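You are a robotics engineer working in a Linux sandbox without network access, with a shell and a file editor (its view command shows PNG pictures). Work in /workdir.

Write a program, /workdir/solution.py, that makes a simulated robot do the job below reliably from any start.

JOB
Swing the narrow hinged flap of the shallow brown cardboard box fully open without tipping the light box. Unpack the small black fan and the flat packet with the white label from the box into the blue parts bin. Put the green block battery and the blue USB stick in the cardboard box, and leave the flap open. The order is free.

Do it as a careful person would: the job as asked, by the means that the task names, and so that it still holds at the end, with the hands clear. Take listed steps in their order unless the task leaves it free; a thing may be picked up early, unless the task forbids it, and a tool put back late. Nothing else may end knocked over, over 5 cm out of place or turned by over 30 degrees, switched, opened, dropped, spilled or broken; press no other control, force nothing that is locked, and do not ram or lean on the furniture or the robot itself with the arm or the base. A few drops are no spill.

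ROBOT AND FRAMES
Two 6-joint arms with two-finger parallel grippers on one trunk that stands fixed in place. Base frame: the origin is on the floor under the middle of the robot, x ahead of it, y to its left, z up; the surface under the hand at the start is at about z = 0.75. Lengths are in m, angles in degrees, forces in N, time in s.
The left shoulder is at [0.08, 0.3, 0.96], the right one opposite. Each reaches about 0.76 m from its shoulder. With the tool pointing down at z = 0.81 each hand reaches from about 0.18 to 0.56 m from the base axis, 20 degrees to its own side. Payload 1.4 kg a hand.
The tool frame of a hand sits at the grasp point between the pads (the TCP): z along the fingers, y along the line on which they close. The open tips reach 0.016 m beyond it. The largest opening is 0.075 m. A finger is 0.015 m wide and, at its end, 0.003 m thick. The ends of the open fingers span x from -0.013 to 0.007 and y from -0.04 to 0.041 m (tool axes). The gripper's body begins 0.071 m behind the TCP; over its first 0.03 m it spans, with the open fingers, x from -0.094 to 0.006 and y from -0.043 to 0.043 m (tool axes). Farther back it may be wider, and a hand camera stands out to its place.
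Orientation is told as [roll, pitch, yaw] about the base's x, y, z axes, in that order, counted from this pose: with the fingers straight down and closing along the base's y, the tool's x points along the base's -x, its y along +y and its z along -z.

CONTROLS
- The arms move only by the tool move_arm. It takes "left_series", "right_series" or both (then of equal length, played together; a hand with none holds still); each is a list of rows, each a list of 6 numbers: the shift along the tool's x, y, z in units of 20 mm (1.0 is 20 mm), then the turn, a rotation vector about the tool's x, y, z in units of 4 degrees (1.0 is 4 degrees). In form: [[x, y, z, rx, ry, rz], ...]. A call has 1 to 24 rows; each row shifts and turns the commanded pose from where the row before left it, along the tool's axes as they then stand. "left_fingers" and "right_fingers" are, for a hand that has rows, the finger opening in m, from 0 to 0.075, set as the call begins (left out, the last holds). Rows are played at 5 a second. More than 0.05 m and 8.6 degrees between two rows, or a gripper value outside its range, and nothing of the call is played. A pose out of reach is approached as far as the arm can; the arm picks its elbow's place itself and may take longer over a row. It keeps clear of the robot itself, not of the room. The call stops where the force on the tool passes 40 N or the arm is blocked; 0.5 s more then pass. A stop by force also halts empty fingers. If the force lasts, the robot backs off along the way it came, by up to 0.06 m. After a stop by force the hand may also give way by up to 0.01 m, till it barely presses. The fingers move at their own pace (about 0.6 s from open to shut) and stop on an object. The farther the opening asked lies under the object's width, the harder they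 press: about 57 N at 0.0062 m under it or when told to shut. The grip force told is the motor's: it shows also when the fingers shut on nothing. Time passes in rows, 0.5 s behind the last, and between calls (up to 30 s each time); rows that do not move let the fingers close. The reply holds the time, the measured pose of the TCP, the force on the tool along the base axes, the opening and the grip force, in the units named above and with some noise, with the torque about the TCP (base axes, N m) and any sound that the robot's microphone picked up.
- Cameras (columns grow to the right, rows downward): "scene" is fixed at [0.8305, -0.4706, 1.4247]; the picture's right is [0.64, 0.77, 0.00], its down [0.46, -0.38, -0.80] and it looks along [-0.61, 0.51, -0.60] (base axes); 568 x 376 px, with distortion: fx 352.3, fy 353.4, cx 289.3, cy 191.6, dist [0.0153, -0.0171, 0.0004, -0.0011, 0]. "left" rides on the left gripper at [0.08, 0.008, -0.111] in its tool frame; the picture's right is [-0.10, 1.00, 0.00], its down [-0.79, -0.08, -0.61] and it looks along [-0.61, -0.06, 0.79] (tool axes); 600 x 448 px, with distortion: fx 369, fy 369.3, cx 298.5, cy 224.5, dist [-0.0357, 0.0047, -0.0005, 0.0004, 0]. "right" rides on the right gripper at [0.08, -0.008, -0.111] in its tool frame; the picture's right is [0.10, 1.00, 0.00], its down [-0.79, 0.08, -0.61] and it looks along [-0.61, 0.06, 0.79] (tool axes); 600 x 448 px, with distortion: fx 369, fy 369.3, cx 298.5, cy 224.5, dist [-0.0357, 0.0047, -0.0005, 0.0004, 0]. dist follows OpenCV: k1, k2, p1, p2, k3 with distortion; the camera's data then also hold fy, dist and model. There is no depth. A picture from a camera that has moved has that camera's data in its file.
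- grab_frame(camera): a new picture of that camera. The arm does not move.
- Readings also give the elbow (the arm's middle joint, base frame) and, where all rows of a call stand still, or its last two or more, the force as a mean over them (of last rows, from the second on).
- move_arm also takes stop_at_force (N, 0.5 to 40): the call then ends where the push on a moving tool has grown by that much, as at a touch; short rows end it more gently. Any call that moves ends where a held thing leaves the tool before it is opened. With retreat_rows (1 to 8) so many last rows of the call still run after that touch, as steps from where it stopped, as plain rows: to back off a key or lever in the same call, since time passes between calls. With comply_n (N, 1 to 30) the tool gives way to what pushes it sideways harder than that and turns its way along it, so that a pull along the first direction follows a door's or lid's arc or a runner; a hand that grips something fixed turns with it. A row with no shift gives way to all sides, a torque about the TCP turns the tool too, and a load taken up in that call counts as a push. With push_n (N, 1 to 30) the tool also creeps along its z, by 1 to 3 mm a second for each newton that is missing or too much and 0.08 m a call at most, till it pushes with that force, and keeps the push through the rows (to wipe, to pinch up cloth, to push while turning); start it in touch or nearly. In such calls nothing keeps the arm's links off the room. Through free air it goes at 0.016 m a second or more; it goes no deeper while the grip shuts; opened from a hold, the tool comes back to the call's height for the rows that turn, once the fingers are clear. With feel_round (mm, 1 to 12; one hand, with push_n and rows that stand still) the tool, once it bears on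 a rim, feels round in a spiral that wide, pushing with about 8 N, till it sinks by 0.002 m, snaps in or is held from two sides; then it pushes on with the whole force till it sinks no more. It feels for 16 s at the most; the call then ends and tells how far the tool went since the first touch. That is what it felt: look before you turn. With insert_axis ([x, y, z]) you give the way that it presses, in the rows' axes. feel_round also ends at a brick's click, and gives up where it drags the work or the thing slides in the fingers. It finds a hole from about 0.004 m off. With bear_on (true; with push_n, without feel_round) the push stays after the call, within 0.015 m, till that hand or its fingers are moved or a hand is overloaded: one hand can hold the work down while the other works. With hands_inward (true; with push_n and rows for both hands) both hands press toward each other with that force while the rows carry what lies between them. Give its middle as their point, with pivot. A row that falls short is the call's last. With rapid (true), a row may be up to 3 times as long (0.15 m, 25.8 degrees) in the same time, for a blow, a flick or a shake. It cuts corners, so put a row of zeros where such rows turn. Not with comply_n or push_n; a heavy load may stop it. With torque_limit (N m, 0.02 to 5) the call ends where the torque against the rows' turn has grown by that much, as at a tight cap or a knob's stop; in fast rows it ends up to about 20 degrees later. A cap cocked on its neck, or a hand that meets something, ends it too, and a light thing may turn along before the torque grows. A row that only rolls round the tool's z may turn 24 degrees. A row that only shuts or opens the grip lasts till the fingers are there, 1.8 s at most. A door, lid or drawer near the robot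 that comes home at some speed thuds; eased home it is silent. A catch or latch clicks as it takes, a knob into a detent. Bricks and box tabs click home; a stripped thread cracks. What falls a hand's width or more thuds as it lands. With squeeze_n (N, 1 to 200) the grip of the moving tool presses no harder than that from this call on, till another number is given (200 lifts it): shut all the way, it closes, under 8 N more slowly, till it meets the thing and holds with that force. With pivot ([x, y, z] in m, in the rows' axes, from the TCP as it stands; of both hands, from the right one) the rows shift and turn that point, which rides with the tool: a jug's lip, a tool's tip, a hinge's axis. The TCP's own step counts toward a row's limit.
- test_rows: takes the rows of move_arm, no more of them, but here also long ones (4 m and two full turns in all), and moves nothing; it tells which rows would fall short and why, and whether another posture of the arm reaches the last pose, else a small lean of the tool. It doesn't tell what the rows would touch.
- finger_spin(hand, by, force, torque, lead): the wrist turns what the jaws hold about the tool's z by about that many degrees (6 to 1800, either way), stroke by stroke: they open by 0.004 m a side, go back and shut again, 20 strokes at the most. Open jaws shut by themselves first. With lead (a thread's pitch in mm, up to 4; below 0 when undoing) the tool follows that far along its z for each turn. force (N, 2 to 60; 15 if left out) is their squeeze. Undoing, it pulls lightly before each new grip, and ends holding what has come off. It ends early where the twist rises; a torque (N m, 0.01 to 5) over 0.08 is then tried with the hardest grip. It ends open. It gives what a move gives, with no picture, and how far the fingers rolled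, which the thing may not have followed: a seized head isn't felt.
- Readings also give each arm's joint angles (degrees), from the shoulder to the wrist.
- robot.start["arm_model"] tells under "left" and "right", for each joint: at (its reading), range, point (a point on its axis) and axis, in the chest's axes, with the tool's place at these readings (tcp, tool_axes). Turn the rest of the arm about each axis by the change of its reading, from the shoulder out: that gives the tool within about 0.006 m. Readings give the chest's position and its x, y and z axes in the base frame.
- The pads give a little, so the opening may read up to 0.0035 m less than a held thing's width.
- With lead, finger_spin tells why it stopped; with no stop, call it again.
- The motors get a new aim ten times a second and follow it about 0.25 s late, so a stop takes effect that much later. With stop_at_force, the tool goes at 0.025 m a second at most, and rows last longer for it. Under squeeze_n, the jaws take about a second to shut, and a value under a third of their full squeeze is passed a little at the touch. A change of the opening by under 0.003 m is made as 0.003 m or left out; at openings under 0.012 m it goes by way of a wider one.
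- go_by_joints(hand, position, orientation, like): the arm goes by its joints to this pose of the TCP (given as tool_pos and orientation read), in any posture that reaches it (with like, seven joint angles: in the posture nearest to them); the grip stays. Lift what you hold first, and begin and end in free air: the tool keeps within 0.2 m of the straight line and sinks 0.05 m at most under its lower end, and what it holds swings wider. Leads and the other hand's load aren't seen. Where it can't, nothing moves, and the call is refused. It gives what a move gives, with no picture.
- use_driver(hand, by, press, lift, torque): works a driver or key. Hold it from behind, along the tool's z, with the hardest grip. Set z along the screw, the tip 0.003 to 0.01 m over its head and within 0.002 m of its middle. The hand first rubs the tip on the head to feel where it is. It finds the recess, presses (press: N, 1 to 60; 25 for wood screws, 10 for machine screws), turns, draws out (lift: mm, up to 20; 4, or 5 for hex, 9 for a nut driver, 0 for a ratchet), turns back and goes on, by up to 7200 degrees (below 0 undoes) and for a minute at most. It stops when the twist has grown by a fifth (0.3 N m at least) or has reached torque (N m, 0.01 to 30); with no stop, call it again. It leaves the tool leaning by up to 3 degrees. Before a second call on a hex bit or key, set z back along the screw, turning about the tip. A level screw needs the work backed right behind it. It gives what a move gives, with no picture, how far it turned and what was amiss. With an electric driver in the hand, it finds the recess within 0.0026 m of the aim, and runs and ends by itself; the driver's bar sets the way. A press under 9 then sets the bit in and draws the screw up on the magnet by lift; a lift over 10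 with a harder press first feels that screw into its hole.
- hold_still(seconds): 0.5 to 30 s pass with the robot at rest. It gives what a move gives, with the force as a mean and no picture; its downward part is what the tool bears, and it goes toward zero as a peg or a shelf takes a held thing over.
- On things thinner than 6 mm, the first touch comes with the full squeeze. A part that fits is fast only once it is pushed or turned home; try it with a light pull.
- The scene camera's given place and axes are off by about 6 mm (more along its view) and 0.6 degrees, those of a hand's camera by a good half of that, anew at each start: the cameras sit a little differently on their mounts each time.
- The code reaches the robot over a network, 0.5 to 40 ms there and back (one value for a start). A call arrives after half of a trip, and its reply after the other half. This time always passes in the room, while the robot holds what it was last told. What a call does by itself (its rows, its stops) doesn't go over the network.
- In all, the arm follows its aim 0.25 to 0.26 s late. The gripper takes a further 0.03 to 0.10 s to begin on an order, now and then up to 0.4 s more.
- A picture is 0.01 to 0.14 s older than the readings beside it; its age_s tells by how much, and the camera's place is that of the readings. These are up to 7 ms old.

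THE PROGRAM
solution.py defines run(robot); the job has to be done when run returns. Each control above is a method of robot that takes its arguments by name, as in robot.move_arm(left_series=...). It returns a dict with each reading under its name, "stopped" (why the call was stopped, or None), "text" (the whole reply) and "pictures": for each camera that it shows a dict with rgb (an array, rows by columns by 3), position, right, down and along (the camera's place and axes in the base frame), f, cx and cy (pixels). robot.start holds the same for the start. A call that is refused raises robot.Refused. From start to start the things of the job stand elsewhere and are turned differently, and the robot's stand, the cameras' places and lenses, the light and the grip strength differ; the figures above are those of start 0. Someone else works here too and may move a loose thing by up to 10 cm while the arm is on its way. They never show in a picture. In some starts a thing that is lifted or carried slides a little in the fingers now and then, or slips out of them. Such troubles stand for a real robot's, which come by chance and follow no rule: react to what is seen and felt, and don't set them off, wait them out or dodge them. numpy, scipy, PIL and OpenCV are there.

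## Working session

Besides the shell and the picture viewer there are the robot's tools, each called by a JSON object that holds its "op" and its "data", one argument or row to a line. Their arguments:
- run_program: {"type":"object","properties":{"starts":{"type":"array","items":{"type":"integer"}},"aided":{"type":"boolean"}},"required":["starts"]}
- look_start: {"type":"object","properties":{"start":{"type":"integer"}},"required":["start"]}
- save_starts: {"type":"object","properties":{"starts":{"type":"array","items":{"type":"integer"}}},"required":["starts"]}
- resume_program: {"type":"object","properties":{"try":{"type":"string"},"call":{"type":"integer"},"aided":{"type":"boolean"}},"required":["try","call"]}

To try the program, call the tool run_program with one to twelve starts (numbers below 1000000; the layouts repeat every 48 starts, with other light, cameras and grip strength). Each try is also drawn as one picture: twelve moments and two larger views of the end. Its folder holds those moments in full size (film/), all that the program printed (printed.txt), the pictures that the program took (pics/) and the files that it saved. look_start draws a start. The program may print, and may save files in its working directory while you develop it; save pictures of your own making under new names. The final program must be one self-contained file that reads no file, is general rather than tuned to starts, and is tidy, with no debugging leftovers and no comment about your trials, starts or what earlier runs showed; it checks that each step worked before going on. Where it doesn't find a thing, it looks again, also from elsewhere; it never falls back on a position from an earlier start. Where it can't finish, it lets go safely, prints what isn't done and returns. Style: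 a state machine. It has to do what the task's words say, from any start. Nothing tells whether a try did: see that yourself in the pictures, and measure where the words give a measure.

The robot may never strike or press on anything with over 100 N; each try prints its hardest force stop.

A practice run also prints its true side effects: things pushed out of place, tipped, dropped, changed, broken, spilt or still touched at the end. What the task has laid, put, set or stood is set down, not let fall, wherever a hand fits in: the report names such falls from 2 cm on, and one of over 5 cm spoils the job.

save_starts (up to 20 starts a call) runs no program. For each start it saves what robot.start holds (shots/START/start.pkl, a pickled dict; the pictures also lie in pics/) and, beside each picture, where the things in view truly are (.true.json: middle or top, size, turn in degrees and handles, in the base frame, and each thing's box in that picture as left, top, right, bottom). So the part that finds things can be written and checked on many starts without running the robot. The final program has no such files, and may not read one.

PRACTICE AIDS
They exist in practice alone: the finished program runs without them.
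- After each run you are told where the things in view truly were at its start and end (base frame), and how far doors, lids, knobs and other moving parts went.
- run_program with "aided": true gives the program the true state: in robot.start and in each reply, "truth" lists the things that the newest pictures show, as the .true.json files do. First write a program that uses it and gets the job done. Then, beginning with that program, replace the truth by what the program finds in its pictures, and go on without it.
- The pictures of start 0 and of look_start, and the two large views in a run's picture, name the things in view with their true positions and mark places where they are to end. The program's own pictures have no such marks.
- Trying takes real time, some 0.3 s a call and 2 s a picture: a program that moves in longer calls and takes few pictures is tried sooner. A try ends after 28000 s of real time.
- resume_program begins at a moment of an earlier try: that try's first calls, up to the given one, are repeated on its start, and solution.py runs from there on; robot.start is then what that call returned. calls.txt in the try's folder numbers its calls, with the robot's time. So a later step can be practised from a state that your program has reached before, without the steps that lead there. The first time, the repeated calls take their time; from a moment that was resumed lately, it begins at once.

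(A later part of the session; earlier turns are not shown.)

```bash
cd /workdir; cat > dev/summ2.py <<'E'
import json,glob,pickle,os
import numpy as np
ss=sorted(int(os.path.basename(d)) for d in glob.glob('shots/*'))
for s in ss:
    T={}
    for c in ['scene','left','right']:
        for t in json.load(open(f'shots/{s}/pics/000_{c}.true.json'))['things']:
            if 'top' in t: T[t['name']+'_top']=t
            else: T[t['name']]=t
    st=pickle.load(open(f'shots/{s}/start.pkl','rb'))
    def g(n):
        t=T.get(n)
        if t is None: return '        -         '
        c=t.get('centre',t.get('top'))
        return '%5.3f %6.3f %5d'%(c[0],c[1],t.get('yaw',0))
    print('%2d'%s,'box',g('open mailer box_top'),'fan',g('spare case fan'),'bin',g('blue parts bin'),'bat',g('block battery'),'usb',g('usb stick'),'L',np.round(st['left_tool_pos'][:2],2),'R',np.round(st['right_tool_pos'][:2],2), T['spare case fan']['centre'][2] if 'spare case fan' in T else '')
E
python3 dev/summ2.py
cat > dev/mont.py <<'E'
import sys,cv2,numpy as np
def mont(files,out,cols,scale=1.0,labels=None):
    ims=[cv2.imread(f) if isinstance(f,str) else f for f in files]
    h=max(i.shape[0] for i in ims);w=max(i.shape[1] for i in ims)
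    rows=(len(ims)+cols-1)//cols
    M=np.zeros((rows*h,cols*w,3),np.uint8)
    for k,i in enumerate(ims):
        i=i.copy()
        l=labels[k] if labels else (files[k][-40:] if isinstance(files[k],str) else '')
        cv2.putText(i,str(l),(3,14),0,0.5,(0,255,255),1)
        M[k//cols*h:k//cols*h+i.shape[0],k%cols*w:k%cols*w+i.shape[1]]=i
    if scale!=1: M=cv2.resize(M,None,fx=scale,fy=scale,interpolation=cv2.INTER_AREA if scale<1 else cv2.INTER_CUBIC)
    cv2.imwrite(out,M)
if __name__=='__main__':
    mont(sys.argv[4:],sys.argv[1],int(sys.argv[2]),float(sys.argv[3]))
E
mkdir -p v; python3 dev/mont.py v/m1.png 3 1 $(for s in 0 1 2 3 4 5 6 7 8 9 10 11; do echo shots/$s/pics/000_scene.png; done)
```

```text
 0 box 0.415 -0.175   -90 fan 0.406 -0.217   -88 bin 0.298  0.196  -133 bat 0.235 -0.005    28 usb 0.292  0.001  -129 L [0.4 0.3] R [ 0.31 -0.3 ] 0.766
 1 box 0.465 -0.175   -90 fan 0.456 -0.217   -88 bin 0.354  0.259  -104 bat 0.394  0.018    56 usb 0.450  0.006    86 L [0.4 0.3] R [ 0.4 -0.3] 0.766
 2 box 0.615 -0.175   -90 fan 0.606 -0.217   -88 bin 0.488  0.271   -86 bat 0.465  0.032    12 usb 0.578  0.039  -149 L [0.31 0.3 ] R [ 0.4 -0.3] 0.766
 3 box 0.240 -0.417  -135 fan 0.204 -0.441  -133 bin 0.528 -0.005   -22 bat 0.296 -0.154    63 usb 0.384 -0.285    23 L [0.4 0.3] R [ 0.22 -0.72] 0.766
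 4 box 0.465 -0.125   -90 fan 0.456 -0.167   -88 bin 0.379  0.265  -164 bat 0.307  0.089   -86 usb 0.424  0.061    98 L [0.39 0.3 ] R [ 0.3 -0.3] 0.766
 5 box 0.515 -0.125   -90 fan 0.506 -0.167   -88 bin 0.405  0.292   -63 bat 0.464  0.095   154 usb 0.413  0.029    74 L [0.4 0.3] R [ 0.3 -0.3] 0.766
 6 box 0.276 -0.453  -135 fan 0.240 -0.476  -133 bin 0.498 -0.041   -41 bat 0.346 -0.301   -34 usb 0.375 -0.237   -51 L [0.4 0.3] R [ 0.16 -0.54] 0.766
 7 box 0.565 -0.125   -90 fan 0.556 -0.167   -88 bin 0.483  0.354  -164 bat 0.393  0.016    -5 usb 0.484  0.018    88 L [0.31 0.3 ] R [ 0.4 -0.3] 0.766
 8 box 0.465 -0.175   -90 fan 0.456 -0.217   -88 bin 0.326  0.178   165 bat 0.305 -0.040  -116 usb 0.462 -0.033   153 L [0.39 0.3 ] R [ 0.4 -0.3] 0.766
 9 box 0.565 -0.125   -90 fan 0.556 -0.167   -88 bin 0.454  0.307   -29 bat 0.457  0.122   103 usb 0.516  0.075  -129 L [0.31 0.3 ] R [ 0.4 -0.3] 0.766
10 box 0.240 -0.417  -135 fan 0.204 -0.441  -133 bin 0.477 -0.069   -27 bat 0.334 -0.319    65 usb 0.313 -0.226  -121 L [0.4 0.3] R [ 0.22 -0.72] 0.766
11 box 0.615 -0.075   -90 fan 0.606 -0.117   -88 bin 0.502  0.279  -108 bat 0.559  0.060    62 usb 0.467  0.079  -128 L [0.4 0.3] R [ 0.39 -0.22] 0.766
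12 box 0.515 -0.175   -90 fan 0.506 -0.217   -88 bin 0.453  0.223   173 bat 0.424  0.020  -115 usb 0.515 -0.020    78 L [0.3 0.3] R [ 0.4 -0.3] 0.766
13 box 0.240 -0.417  -135 fan 0.204 -0.441  -133 bin 0.478 -0.003  -130 bat 0.264 -0.247    77 usb 0.327 -0.243    49 L [0.4 0.3] R [ 0.22 -0.72] 0.766
14 box 0.240 -0.417  -135 fan 0.204 -0.441  -133 bin 0.390 -0.099    40 bat 0.312 -0.240  -167 usb 0.339 -0.304  -142 L [0.4 0.3] R [ 0.22 -0.72] 0.766
15 box 0.515 -0.175   -90 fan 0.506 -0.217   -88 bin 0.362  0.205   178 bat 0.443 -0.021    50 usb 0.392  0.024   174 L [0.39 0.3 ] R [ 0.4 -0.3] 0.766
16 box 0.565 -0.125   -90 fan 0.556 -0.167   -88 bin 0.471  0.319  -174 bat 0.395  0.019    -3 usb 0.556  0.091  -160 L [0.31 0.3 ] R [ 0.4 -0.3] 0.766
17 box 0.515 -0.175   -90 fan 0.506 -0.217   -88 bin 0.430  0.264   160 bat 0.485  0.028    41 usb 0.510 -0.029    22 L [0.4 0.3] R [ 0.4 -0.3] 0.766
18 box 0.465 -0.125   -90 fan 0.456 -0.167   -88 bin 0.357  0.226    16 bat 0.406  0.019   -59 usb 0.327  0.017  -159 L [0.5 0.3] R [ 0.31 -0.3 ] 0.766
20 box 0.465 -0.125   -90 fan 0.456 -0.167   -88 bin 0.355  0.250   161 bat 0.343  0.062   -87 usb 0.396  0.070   -89 L [0.4 0.3] R [ 0.31 -0.3 ] 0.766
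21 box 0.276 -0.453  -135 fan 0.240 -0.476  -133 bin 0.509 -0.040    49 bat 0.274 -0.187    65 usb 0.407 -0.285   -64 L [0.4 0.3] R [ 0.16 -0.54] 0.766
22 box 0.515 -0.175   -90 fan 0.506 -0.217   -88 bin 0.436  0.192    -9 bat 0.459 -0.005   -91 usb 0.393  0.019   175 L [0.4 0.3] R [ 0.4 -0.3] 0.766
23 box 0.276 -0.453  -135 fan 0.240 -0.476  -133 bin 0.525 -0.036   -59 bat 0.292 -0.163    42 usb 0.414 -0.232  -139 L [0.4 0.3] R [ 0.16 -0.54] 0.766
24 box 0.465 -0.175   -90 fan 0.456 -0.217   -88 bin 0.356  0.288   104 bat 0.367 -0.014   -19 usb 0.440  0.031   -44 L [0.4 0.3] R [ 0.4 -0.3] 0.766
25 box 0.615 -0.175   -90 fan 0.606 -0.217   -88 bin 0.498  0.262    25 bat 0.432 -0.032   -49 usb 0.502 -0.013   -42 L [0.31 0.3 ] R [ 0.4 -0.3] 0.766
26 box 0.465 -0.125   -90 fan 0.456 -0.167   -88 bin 0.361  0.231   159 bat 0.374  0.035   -89 usb 0.338  0.019   -81 L [0.4 0.3] R [ 0.31 -0.3 ] 0.766
27 box 0.515 -0.125   -90 fan 0.506 -0.167   -88 bin 0.400  0.159   -91 bat 0.311  0.016    76 usb 0.507  0.014  -141 L [0.4 0.3] R [ 0.31 -0.3 ] 0.766
28 box 0.515 -0.125   -90 fan 0.506 -0.167   -88 bin 0.398  0.300     7 bat 0.333  0.088    95 usb 0.427  0.015    38 L [0.4 0.3] R [ 0.31 -0.3 ] 0.766
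29 box 0.276 -0.453  -135 fan 0.240 -0.476  -133 bin 0.518 -0.042  -119 bat 0.297 -0.191  -153 usb 0.415 -0.289   133 L [0.4 0.3] R [ 0.16 -0.54] 0.766
30 box 0.615 -0.175   -90 fan 0.606 -0.217   -88 bin 0.497  0.282  -140 bat 0.532  0.032  -143 usb 0.547  0.097    50 L [0.4 0.3] R [ 0.4 -0.3] 0.766
31 box 0.465 -0.225   -90 fan 0.456 -0.267   -88 bin 0.354  0.255  -112 bat 0.346  0.057   166 usb 0.372 -0.030    24 L [0.4 0.3] R [ 0.4 -0.3] 0.766
32 box 0.515 -0.175   -90 fan 0.506 -0.217   -88 bin 0.428  0.178   176 bat 0.312  0.072   -95 usb 0.467  0.003   -59 L [0.4 0.3] R [ 0.4 -0.3] 0.766
33 box 0.565 -0.125   -90 fan 0.556 -0.167   -88 bin 0.457  0.314  -120 bat 0.411  0.083   -14 usb 0.490  0.031  -146 L [0.31 0.3 ] R [ 0.4 -0.3] 0.766
35 box 0.515 -0.175   -90 fan 0.506 -0.217   -88 bin 0.415  0.246    16 bat 0.422 -0.029    38 usb 0.476 -0.005   -96 L [0.4 0.3] R [ 0.4 -0.3] 0.766
36 box 0.465 -0.175   -90 fan 0.456 -0.217   -88 bin 0.396  0.263  -178 bat 0.328  0.019   138 usb 0.460  0.032    -9 L [0.39 0.3 ] R [ 0.4 -0.3] 0.766
37 box 0.565 -0.125   -90 fan 0.556 -0.167   -88 bin 0.456  0.313   112 bat 0.467  0.012   -40 usb 0.485  0.072   -48 L [0.4 0.3] R [ 0.4 -0.3] 0.766
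38 box 0.565 -0.125   -90 fan 0.556 -0.167   -88 bin 0.484  0.346     7 bat 0.441  0.047   -43 usb 0.534  0.144  -101 L [0.31 0.3 ] R [ 0.4 -0.3] 0.766
39 box 0.515 -0.175   -90 fan 0.506 -0.217   -88 bin 0.439  0.205    -6 bat 0.496  0.003   -22 usb 0.435  0.010   134 L [0.4 0.3] R [ 0.4 -0.3] 0.766
40 box 0.515 -0.175   -90 fan 0.506 -0.217   -88 bin 0.409  0.312   -87 bat 0.392  0.018   131 usb 0.466  0.112    60 L [0.4 0.3] R [ 0.4 -0.3] 0.766
41 box 0.465 -0.125   -90 fan 0.456 -0.167   -88 bin 0.329  0.238   -11 bat 0.282  0.070  -171 usb 0.356  0.054    29 L [0.31 0.3 ] R [ 0.31 -0.3 ] 0.766
42 box 0.465 -0.125   -90 fan 0.456 -0.167   -88 bin 0.364  0.273     3 bat 0.397  0.029  -121 usb 0.330  0.074   164 L [0.4 0.3] R [ 0.3 -0.3] 0.766
43 box 0.515 -0.125   -90 fan 0.506 -0.167   -88 bin 0.421  0.382     4 bat 0.393  0.076   -51 usb 0.513  0.075    27 L [0.4 0.3] R [ 0.31 -0.3 ] 0.766
44 box 0.565 -0.125   -90 fan 0.556 -0.167   -88 bin 0.470  0.292   -30 bat 0.432  0.062    86 usb 0.497  0.042    27 L [0.31 0.3 ] R [ 0.4 -0.3] 0.766
45 box 0.465 -0.125   -90 fan 0.456 -0.167   -88 bin 0.365  0.258     3 bat 0.292  0.027    85 usb 0.337  0.065  -104 L [0.4 0.3] R [ 0.3 -0.3] 0.766
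46 box 0.565 -0.125   -90 fan 0.556 -0.167   -88 bin 0.503  0.299   180 bat 0.514  0.131  -172 usb 0.555  0.101    77 L [0.4 0.3] R [ 0.4 -0.3] 0.766
47 box 0.240 -0.417  -135 fan 0.204 -0.441  -133 bin 0.509 -0.024   -43 bat 0.317 -0.100   -66 usb 0.445 -0.206  -120 L [0.4 0.3] R [ 0.22 -0.72] 0.766
```

View /workdir/v/m1.png

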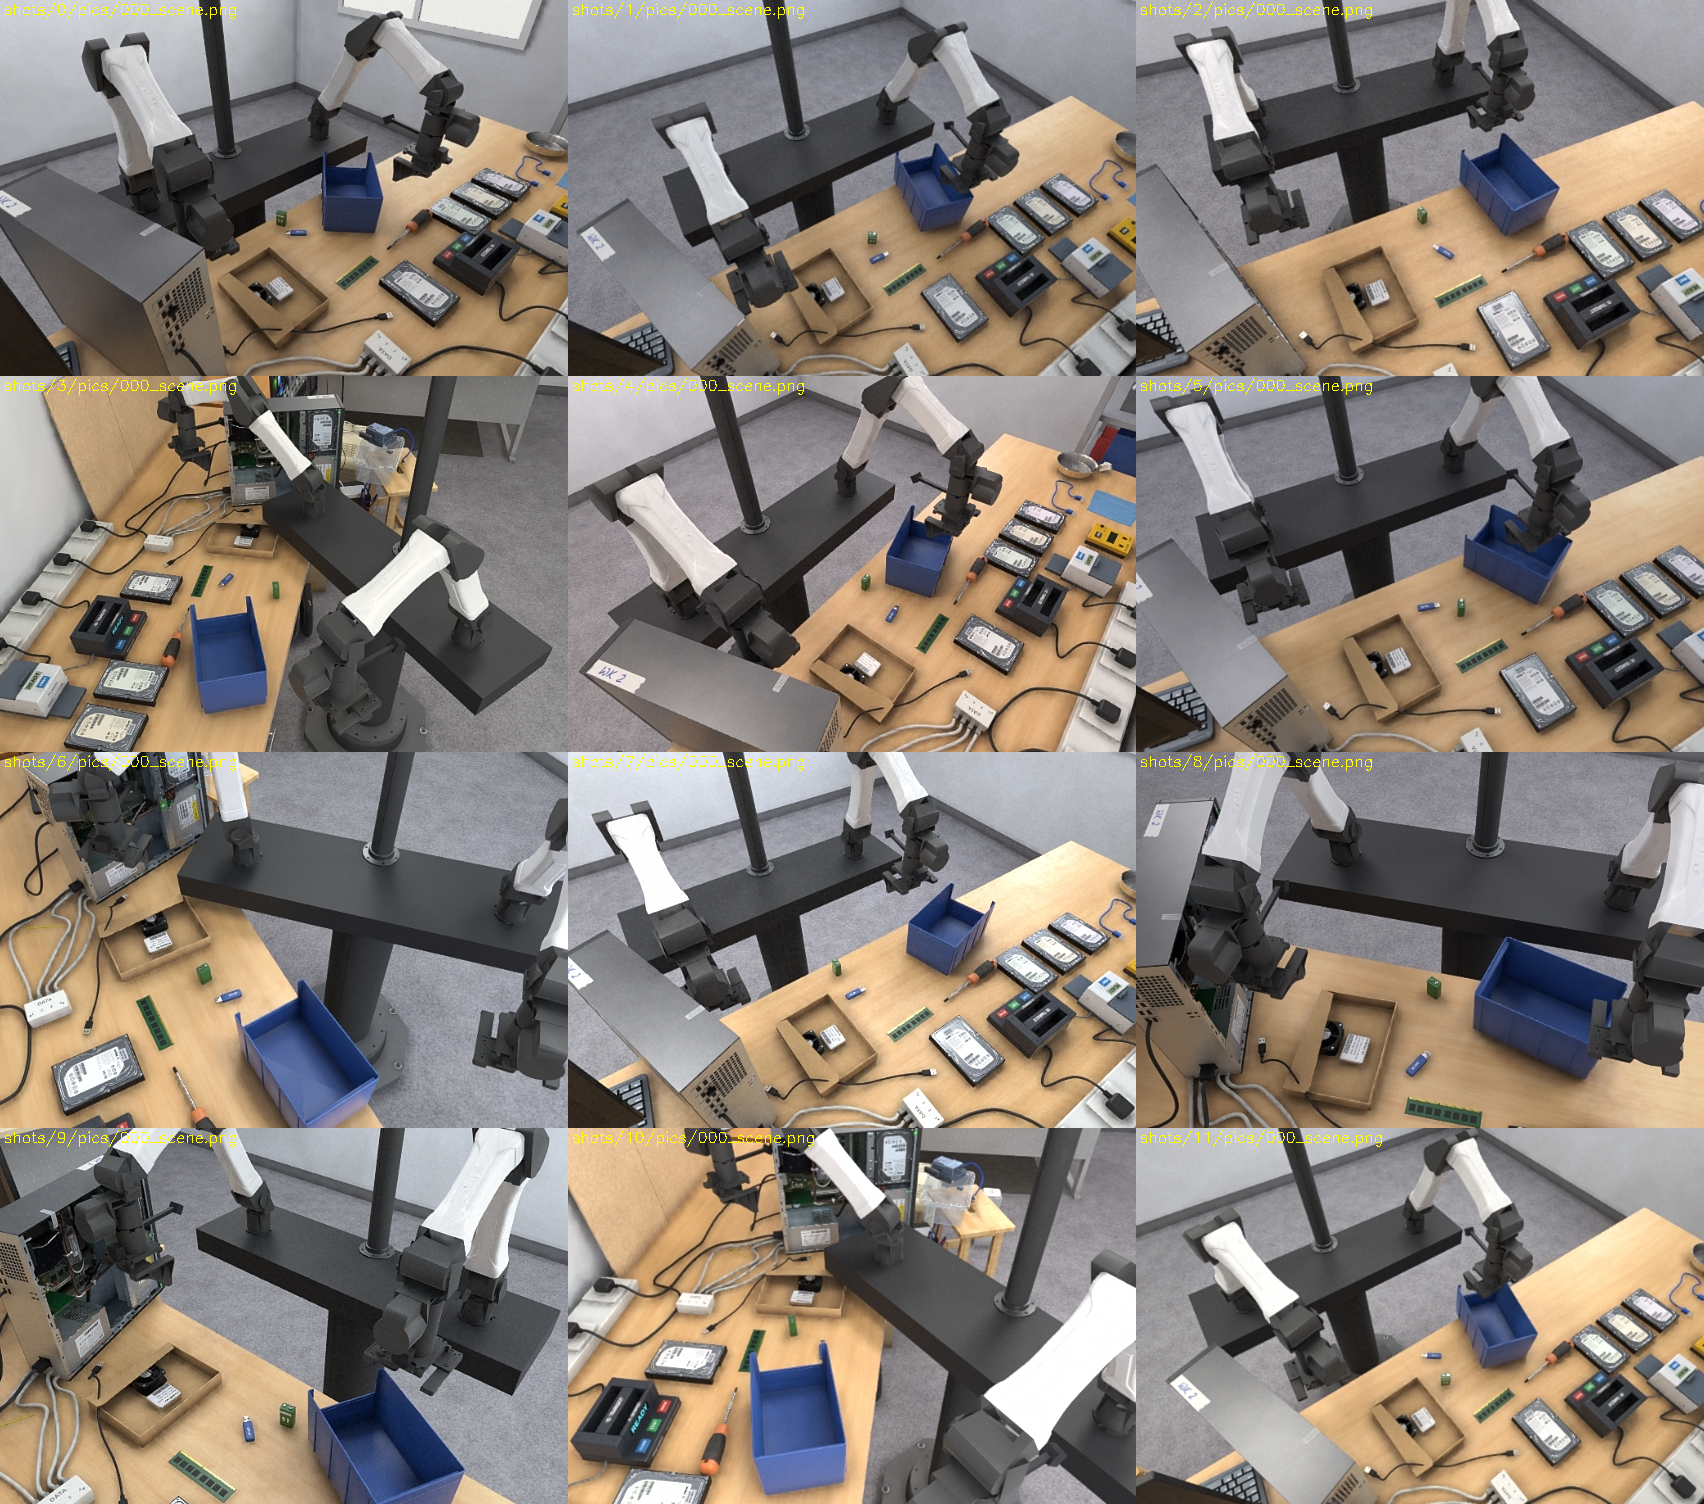

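```bash
cd /workdir; cat > dev/crop.py <<'E'
import sys,json,cv2,numpy as np
sys.path.insert(0,'dev')
from mont import mont
name=sys.argv[1]; out=sys.argv[2]; cam=sys.argv[3]; R=int(sys.argv[4]); Z=float(sys.argv[5]); cols=int(sys.argv[6])
ims=[];lab=[]
for s in sys.argv[7:]:
    im=cv2.imread(f'shots/{s}/pics/000_{cam}.png')
    for t in json.load(open(f'shots/{s}/pics/000_{cam}.true.json'))['things']:
        if t['name']==name and 'box' in t:
            b=t['box'];cx=(b[0]+b[2])//2;cy=(b[1]+b[3])//2
            p=cv2.copyMakeBorder(im,R,R,R,R,cv2.BORDER_CONSTANT)
            ims.append(cv2.resize(p[cy:cy+2*R,cx:cx+2*R],None,fx=Z,fy=Z,interpolation=cv2.INTER_CUBIC));lab.append(s)
mont(ims,out,cols,1,lab)
E
python3 dev/crop.py 'spare case fan' v/c1.png scene 85 3 3 6 8 9 10 12 13; python3 dev/mont.py v/m2.png 3 1 $(for s in 0 1 2 3 4 5 6 7 11; do echo shots/$s/pics/000_right.png; done)
```

```text
(no output)
```

View /workdir/v/c1.png

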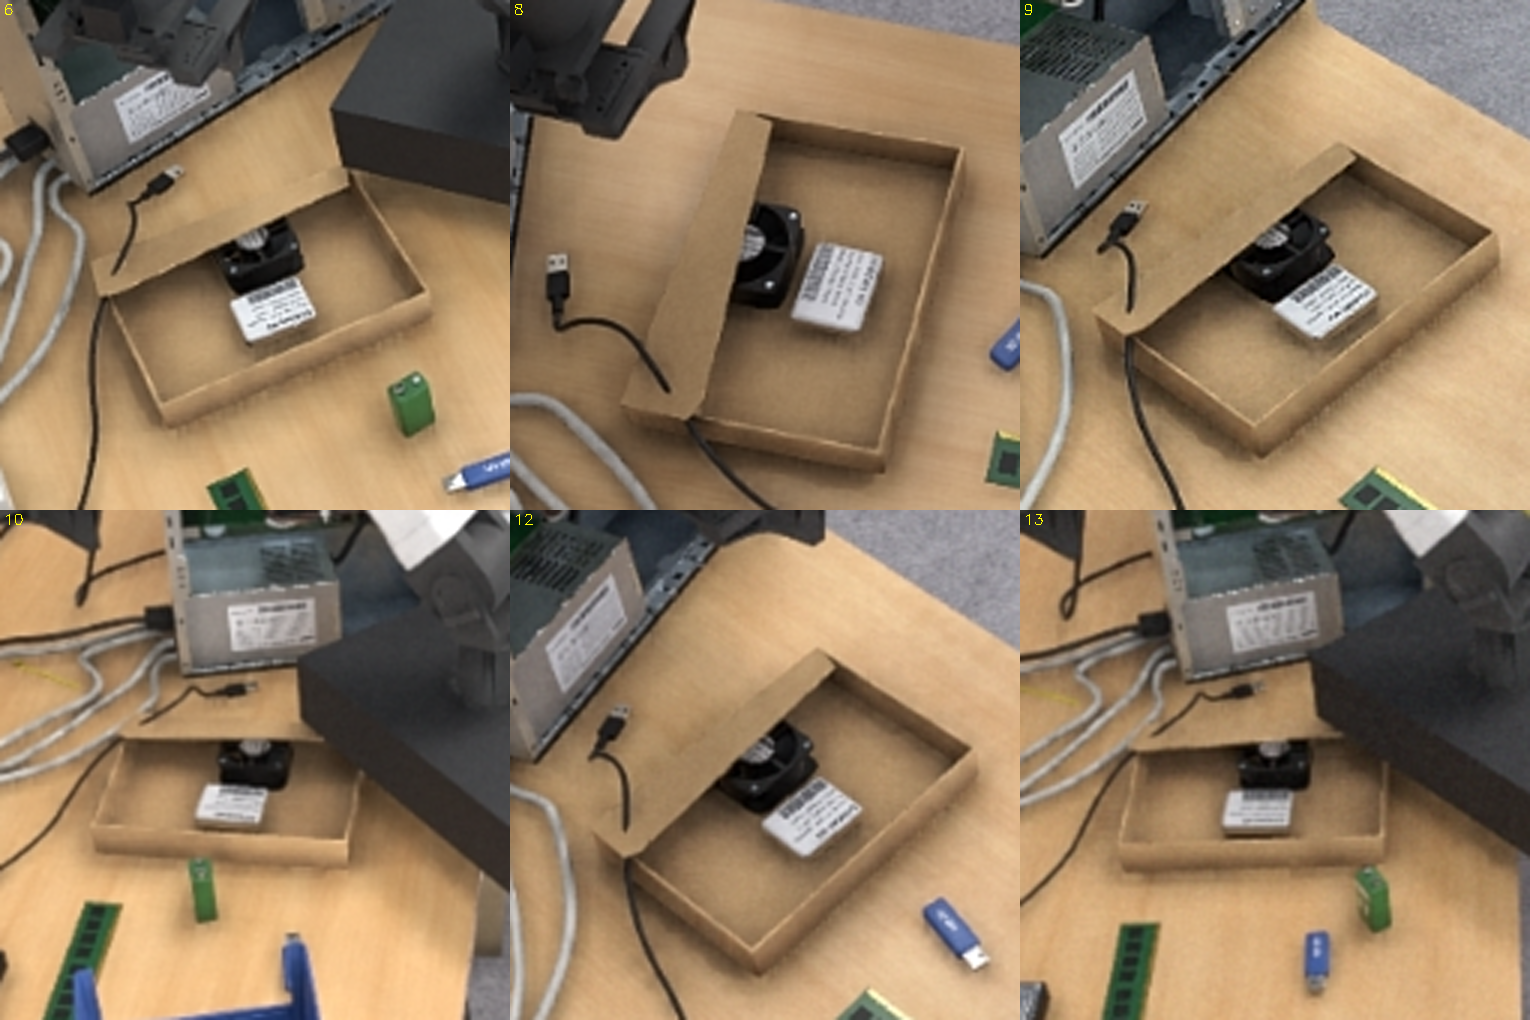

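View /workdir/v/m2.png

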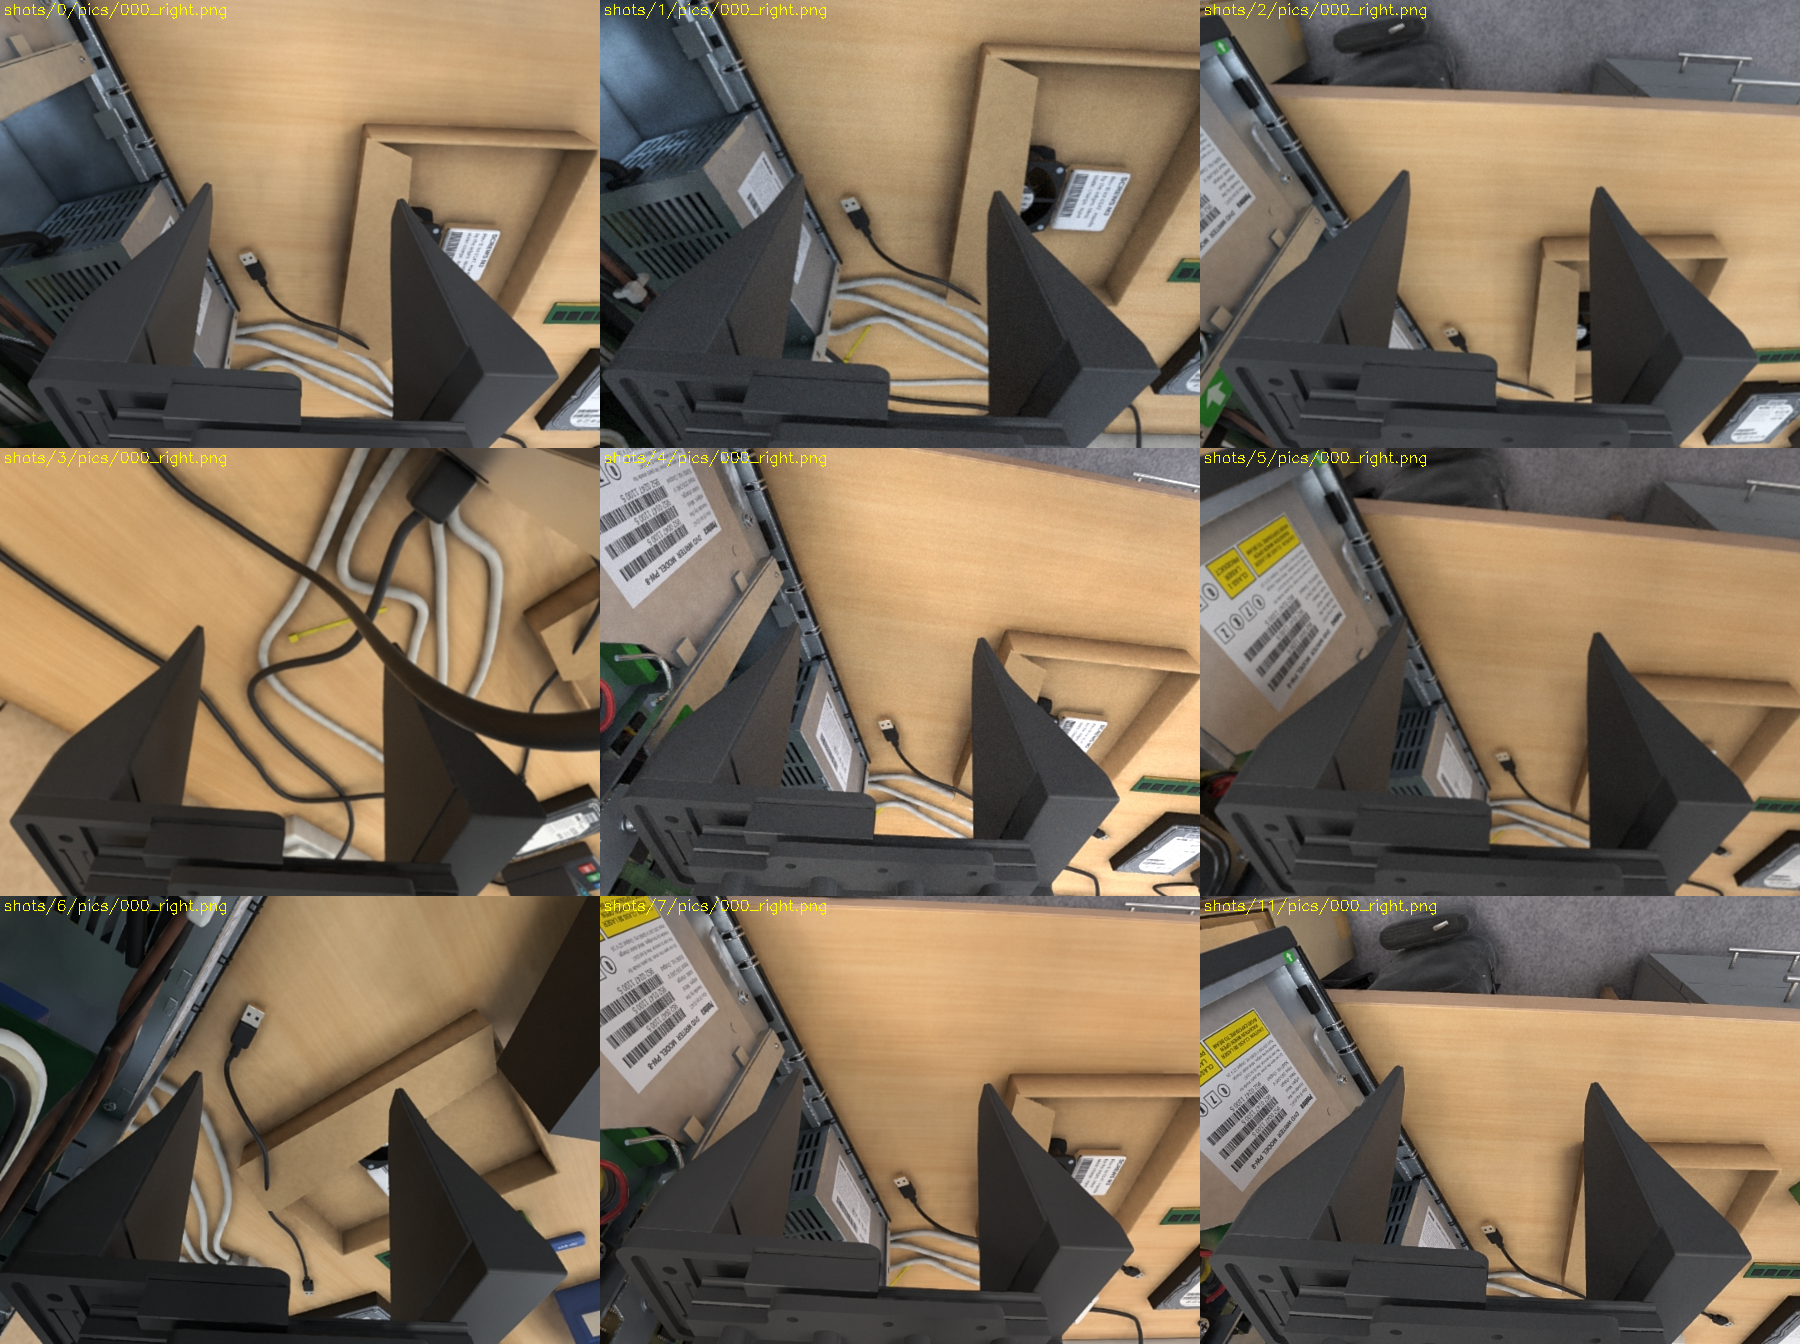

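```bash
cd /workdir; cat > dev/camerr.py <<'E'
import json,glob,pickle,os,sys
import numpy as np, cv2
from scipy.optimize import least_squares
from scipy.spatial.transform import Rotation as Rot
def proj(P,c,pos=None,R=None):
    if R is None: R=np.array([c['right'],c['down'],c['along']]).T
    if pos is None: pos=np.array(c['position'])
    q=(np.asarray(P)-pos)@R
    x=q[:,0]/q[:,2];y=q[:,1]/q[:,2];r2=x*x+y*y;k1,k2,p1,p2,k3=c['dist']
    f=1+k1*r2+k2*r2*r2+k3*r2**3
    return np.c_[c['f']*(x*f+2*p1*x*y+p2*(r2+2*x*x))+c['cx'],c['fy']*(y*f+p1*(r2+2*y*y)+2*p2*x*y)+c['cy']]
def corners(t):
    s=np.array(t['size'])/2
    g=np.array([[i,j,k] for i in(-1,1) for j in(-1,1) for k in(-1,1)])*s
    return g@Rot.from_euler('z',t['yaw'],degrees=True).as_matrix().T+t['centre']
if __name__=='__main__':
  for s in range(0,12):
    for cam in ['scene','left','right']:
        c=json.load(open(f'shots/{s}/pics/000_{cam}.json'))
        T=json.load(open(f'shots/{s}/pics/000_{cam}.true.json'))['things']
        out=[]
        for t in T:
            if 'box' in t and 'centre' in t:
                b=t['box'];u=proj([t['centre']],c)[0]
                if min(b)>0 and b[2]<560 and b[3]<370 and b[2]-b[0]<80: out.append((t['name'][:8],np.round([(b[0]+b[2])/2-u[0],(b[1]+b[3])/2-u[1]]).astype(int).tolist()))
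        print(s,cam,out[:6])
E
python3 dev/camerr.py
```

```text
0 scene [('mailer f', [-1, 7]), ('spare ca', [4, -2]), ('blue par', [4, 5]), ('screw pa', [-1, 5]), ('block ba', [0, 4]), ('usb stic', [-1, 4])]
0 left [('dock clo', [-7, 9]), ('dock tes', [-8, 6]), ('dock era', [-9, 4])]
0 right [('mailer f', [11, -12]), ('spare ca', [40, -1]), ('screw pa', [16, 16]), ('usb plug', [11, 26])]
1 scene [('mailer f', [5, 3]), ('spare ca', [4, -3]), ('screw pa', [-1, 1]), ('block ba', [-1, 2]), ('usb stic', [0, 1]), ('usb plug', [0, 1])]
1 left [('cross sc', [117, -12])]
1 right [('spare ca', [38, -2]), ('usb plug', [7, 5])]
2 scene [('mailer f', [-8, 10]), ('spare ca', [-4, 5]), ('screw pa', [-8, 9]), ('block ba', [-8, 8]), ('usb stic', [-8, 8]), ('usb plug', [-8, 10])]
2 left [('block ba', [0, -5])]
2 right [('spare ca', [21, 4]), ('usb plug', [9, 14])]
3 scene [('mailer f', [-6, -3]), ('spare ca', [-3, -1]), ('blue par', [-3, 1]), ('screw pa', [-3, -2]), ('block ba', [-2, -1]), ('usb stic', [-3, -2])]
3 left []
3 right [('grey net', [3, -65]), ('grey net', [8, -71])]
4 scene [('spare ca', [3, -3]), ('blue par', [-2, 5]), ('screw pa', [0, 4]), ('block ba', [-1, 4]), ('usb stic', [-1, 3]), ('cross sc', [0, 4])]
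4 left [('cross sc', [68, -11]), ('dock tes', [-1, -22]), ('dock era', [1, -22]), ('dock clo', [-1, -21])]
4 right [('spare ca', [19, -25]), ('screw pa', [-5, -11]), ('usb plug', [-8, -13])]
5 scene [('mailer f', [2, 2]), ('spare ca', [7, -2]), ('screw pa', [1, 1]), ('block ba', [1, 2]), ('usb stic', [2, 2]), ('cross sc', [2, 1])]
5 left [('block ba', [-1, 3])]
5 right [('screw pa', [50, -21]), ('usb plug', [20, -11])]
6 scene [('spare ca', [-2, 0]), ('screw pa', [-2, -3]), ('block ba', [-3, -2]), ('usb stic', [-4, -2]), ('usb plug', [-3, -2]), ('memory m', [4, 8])]
6 left []
6 right [('spare ca', [22, 32]), ('screw pa', [-23, 22]), ('block ba', [-1, -1]), ('usb plug', [17, 5]), ('grey net', [-10, -6]), ('grey net', [3, -2])]
7 scene [('mailer f', [2, 3]), ('spare ca', [7, -3]), ('screw pa', [2, 1]), ('block ba', [1, 1]), ('usb stic', [0, 1]), ('usb plug', [4, 1])]
7 left [('usb stic', [23, 21])]
7 right [('mailer f', [12, -41]), ('spare ca', [37, -27]), ('screw pa', [17, -17]), ('usb plug', [11, -3])]
8 scene [('mailer f', [9, -3]), ('spare ca', [17, -1]), ('screw pa', [12, -2]), ('block ba', [13, -1]), ('usb stic', [12, -1]), ('usb plug', [12, -1])]
8 left []
8 right [('spare ca', [23, -9]), ('screw pa', [-4, -13]), ('usb plug', [-5, 6])]
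9 scene [('spare ca', [3, 0]), ('screw pa', [2, -2]), ('block ba', [1, 0]), ('usb stic', [2, -1]), ('hard dri', [20, -5]), ('memory m', [6, 1])]
9 left []
9 right [('screw pa', [18, -4]), ('disc tra', [32, 195]), ('usb plug', [2, 10])]
10 scene [('mailer f', [-5, -4]), ('spare ca', [-1, 0]), ('screw pa', [-1, -2]), ('block ba', [-1, -1]), ('usb stic', [-2, -2]), ('cable ti', [-1, -3])]
10 left []
10 right [('grey net', [-7, -73]), ('grey net', [-3, -59])]
11 scene [('mailer f', [-2, 6]), ('spare ca', [2, 1]), ('screw pa', [-2, 5]), ('block ba', [-2, 5]), ('usb stic', [-1, 4]), ('ctrl key', [-1, 5])]
11 left [('block ba', [11, 14]), ('usb stic', [13, 20])]
11 right [('usb plug', [26, 8])]
```

{"op": "look_start", "data": {
  "start": 3
}}

```text
clock: 0.0
left_tool_pos: [0.3991, 0.3007, 0.8851]
left_orientation: [-0.3, -0.5, -0.1]
left_contact_force: [0.0, -0.5, 0.2]
left_torque: [0.0, -0.01, -0.01]
left_grip_width: 0.075
left_gripper_force: 0.1
left_joint angles: [-0.2, 26.7, 0.0, 93.1, 59.7, 89.7, -0.3]
left_elbow: [0.199, 0.301, 1.196]
right_tool_pos: [0.2177, -0.7186, 0.8881]
right_orientation: [-0.8, 0.4, -0.2]
right_contact_force: [1.0, -0.4, -0.1]
right_torque: [-0.01, -0.02, -0.02]
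right_grip_width: 0.075
right_gripper_force: 0.0
right_joint angles: [-64.0, 46.2, 0.0, 60.9, 72.4, 90.7, -63.8]
right_elbow: [0.152, -0.489, 1.1431]
chest position: [-0.0, -0.0001, 0.96]
chest axes: [[1.0, 0.0, 0.0], [0.0, 1.0, 0.0], [0.0, 0.0, 1.0]]
pictures: runs/004_start3/pics/000_scene.png, runs/004_start3/pics/000_right.png, runs/004_start3/pics/000_left.png
```

```bash
cd /workdir; python3 dev/mont.py v/m3.png 3 1 runs/004_start3/pics/000_scene.png runs/004_start3/pics/000_right.png shots/10/pics/000_right.png shots/13/pics/000_scene.png shots/14/pics/000_scene.png shots/47/pics/000_scene.png shots/14/pics/000_right.png shots/47/pics/000_right.png shots/21/pics/000_right.png; python3 - <<'E'
import json,glob
seen={}
for f in glob.glob('shots/3/pics/*.true.json')+glob.glob('shots/47/pics/*.true.json')+glob.glob('shots/14/pics/*.true.json'):
    for t in json.load(open(f))['things']:
        seen[t['name']]=t
for n,t in seen.items(): print(n,{k:v for k,v in t.items() if k in('centre','size','yaw','top_z','corners')})
E
```

```text
mailer flap {'centre': [0.21, -0.469, 0.784]}
spare case fan {'centre': [0.204, -0.441, 0.766], 'size': [0.06, 0.06, 0.025], 'yaw': -133.0}
blue parts bin {'centre': [0.39, -0.099, 0.812], 'size': [0.15, 0.235, 0.125], 'yaw': 40.0}
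screw packet {'centre': [0.255, -0.403, 0.76], 'size': [0.055, 0.045, 0.012], 'yaw': -45.0}
block battery {'centre': [0.312, -0.24, 0.774], 'size': [0.026, 0.018, 0.048], 'yaw': -167.0}
open mailer box {'size': [0.14, 0.196], 'yaw': -135.0}
usb stick {'centre': [0.339, -0.304, 0.754], 'size': [0.058, 0.018, 0.009], 'yaw': -142.0}
cable tie {'centre': [0.283, -0.684, 0.752], 'size': [0.077, 0.006, 0.004], 'yaw': -67.0}
monitor power cord {'centre': [0.283, -0.805, 0.764], 'corners': [[0.73, -0.56, 0.803], [0.659, -0.504, 0.758], [-0.227, -0.929, 0.85], [-0.137, -1.006, 0.769]], 'top_z': 0.85}
grey network lead {'centre': [0.298, -0.576, 0.755], 'corners': [[0.428, -0.558, 0.759], [0.431, -0.55, 0.76], [0.176, -0.62, 0.762], [0.182, -0.626, 0.762]], 'top_z': 0.762}
computer power cord {'centre': [0.407, -0.687, 0.772], 'corners': [[0.617, -0.673, 0.803], [0.59, -0.645, 0.791], [0.187, -0.655, 0.791], [0.193, -0.661, 0.79]], 'top_z': 0.805}
video lead {'centre': [0.028, -0.782, 0.794], 'corners': [[0.211, -0.75, 0.769], [0.212, -0.695, 0.852], [-0.256, -0.861, 0.78], [-0.238, -0.896, 0.825]], 'top_z': 0.959}
usb plug {'centre': [0.15, -0.549, 0.754], 'size': [0.031, 0.014, 0.008], 'yaw': 160.0}
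```

View /workdir/v/m3.png

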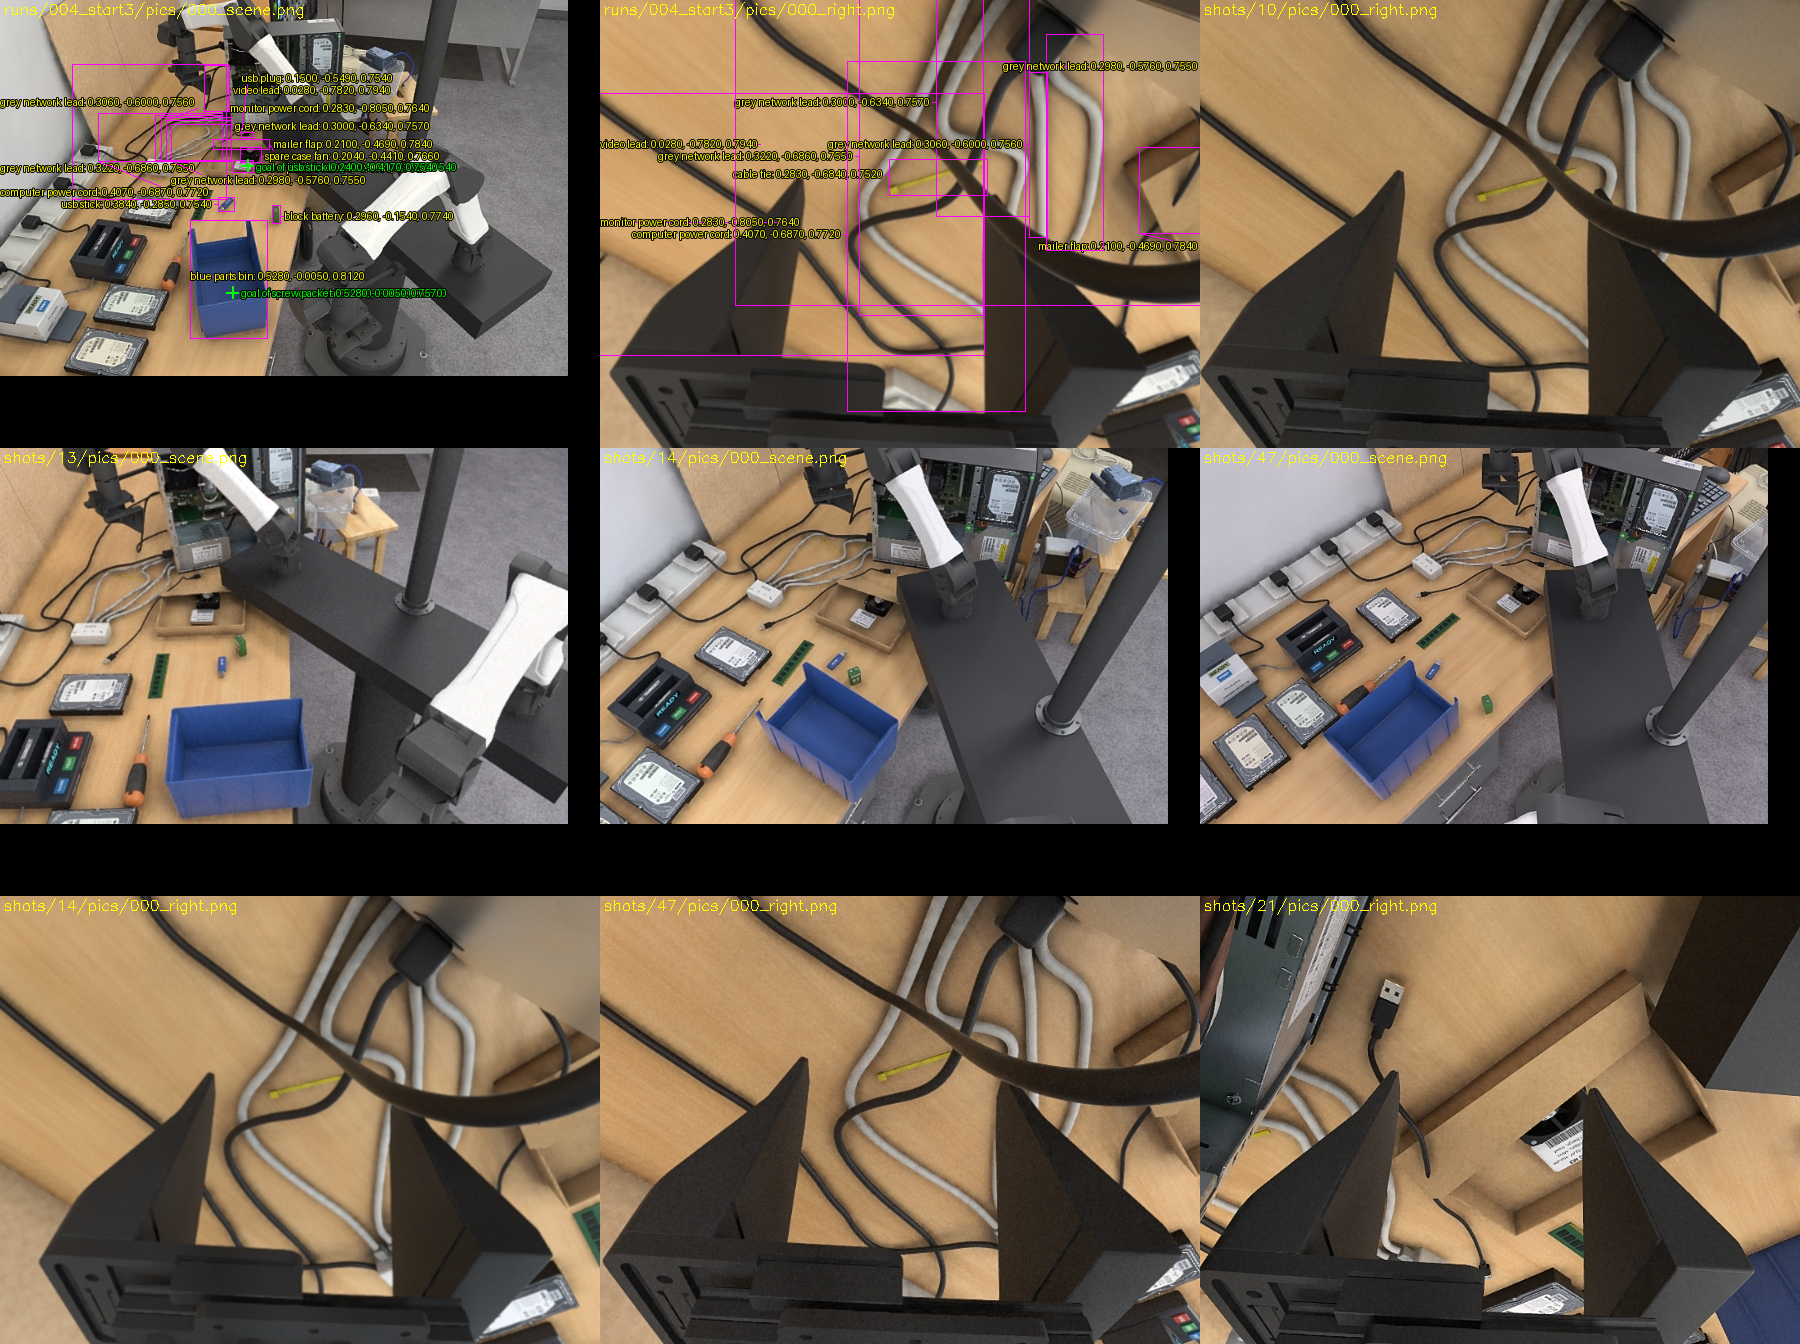

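```bash
cd /workdir; cat > solution.py <<'E'
import time, os, sys, pickle
import numpy as np
from scipy.spatial.transform import Rotation as Rot
R0=np.diag([-1.,1,-1])
def ori(rpy): return Rot.from_euler('xyz',rpy,degrees=True).as_matrix()@R0
def rows(p0,Ra,p1,Rb,step=0.03,ang=6):
    rv=Rot.from_matrix(Ra.T@Rb).as_rotvec()
    n=max(1,int(np.ceil(max(np.linalg.norm(p1-p0)/step,np.degrees(np.linalg.norm(rv))/ang))))
    out=[]
    for i in range(n):
        Ri=Ra@Rot.from_rotvec(rv*i/n).as_matrix()
        out.append(list(Ri.T@(p1-p0)/n/0.02)+list(np.degrees(rv/n)/4))
    return [[float(x) for x in r] for r in out]
def run(robot):
    print(os.getcwd(), sys.version, [a for a in dir(robot) if not a.startswith('_')])
    print(os.path.exists('/workdir/dev/mont.py'))
    st=robot.start
    print(st.keys())
    last=st
    log=[]
    def show(tag,r,t0):
        print('---',tag,'%.2f s'%(time.time()-t0),'pics',list(r.get('pictures',{}).keys()),'stopped',r.get('stopped'))
        print('\n'.join(l for l in r['text'].split('\n') if 'chest' not in l))
        log.append((tag,dict(r)))
    def go(h,p,rpy,**kw):
        nonlocal last
        rr=rows(np.array(last[h+'_tool_pos']),ori(last[h+'_orientation']),np.array(p),ori(rpy))
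        while rr:
            t0=time.time()
            last=robot.move_arm(**{h+'_series':rr[:24]},**kw);rr=rr[24:]
            show(f'go {h} {p} {rpy}',last,t0)
    for i in range(3):
        t0=time.time();last=robot.move_arm(right_series=[[0]*6]);show('zero',last,t0)
    print(last.keys())
    go('left',[0.40,0.30,1.0],[0,0,0])
    go('right',[0.33,-0.2,0.98],[0,0,0])
    t0=time.time();r=robot.grab_frame(camera='right');show('grab',r,t0);print(r.keys())
    t0=time.time();r=robot.test_rows(right_series=[[-20,0,0,0,0,0]]);show('test',r,t0)
    go('right',[0.33,-0.175,0.92],[0,0,0])
    r=robot.grab_frame(camera='right')
    go('right',[0.40,-0.175,0.88],[0,0,0])
    r=robot.grab_frame(camera='right')
    go('right',[0.40,-0.15,0.88],[0,0,-90])
    r=robot.grab_frame(camera='right');r=robot.grab_frame(camera='scene')
    go('right',[0.40,-0.10,0.95],[0,0,0])
    go('left',[0.40,0.12,1.05],[-50,0,-90])
    r=robot.grab_frame(camera='left');r=robot.grab_frame(camera='scene')
    go('right',[0.40,-0.10,0.95],[0,0,90])
    r=robot.grab_frame(camera='left');r=robot.grab_frame(camera='scene')
    t0=time.time();last=robot.move_arm(right_series=[[0]*6],right_fingers=0.0);show('shut',last,t0)
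    r=robot.grab_frame(camera='left');r=robot.grab_frame(camera='right')
    pickle.dump(log,open('log.pkl','wb'))
E
```

```text
(no output)
```

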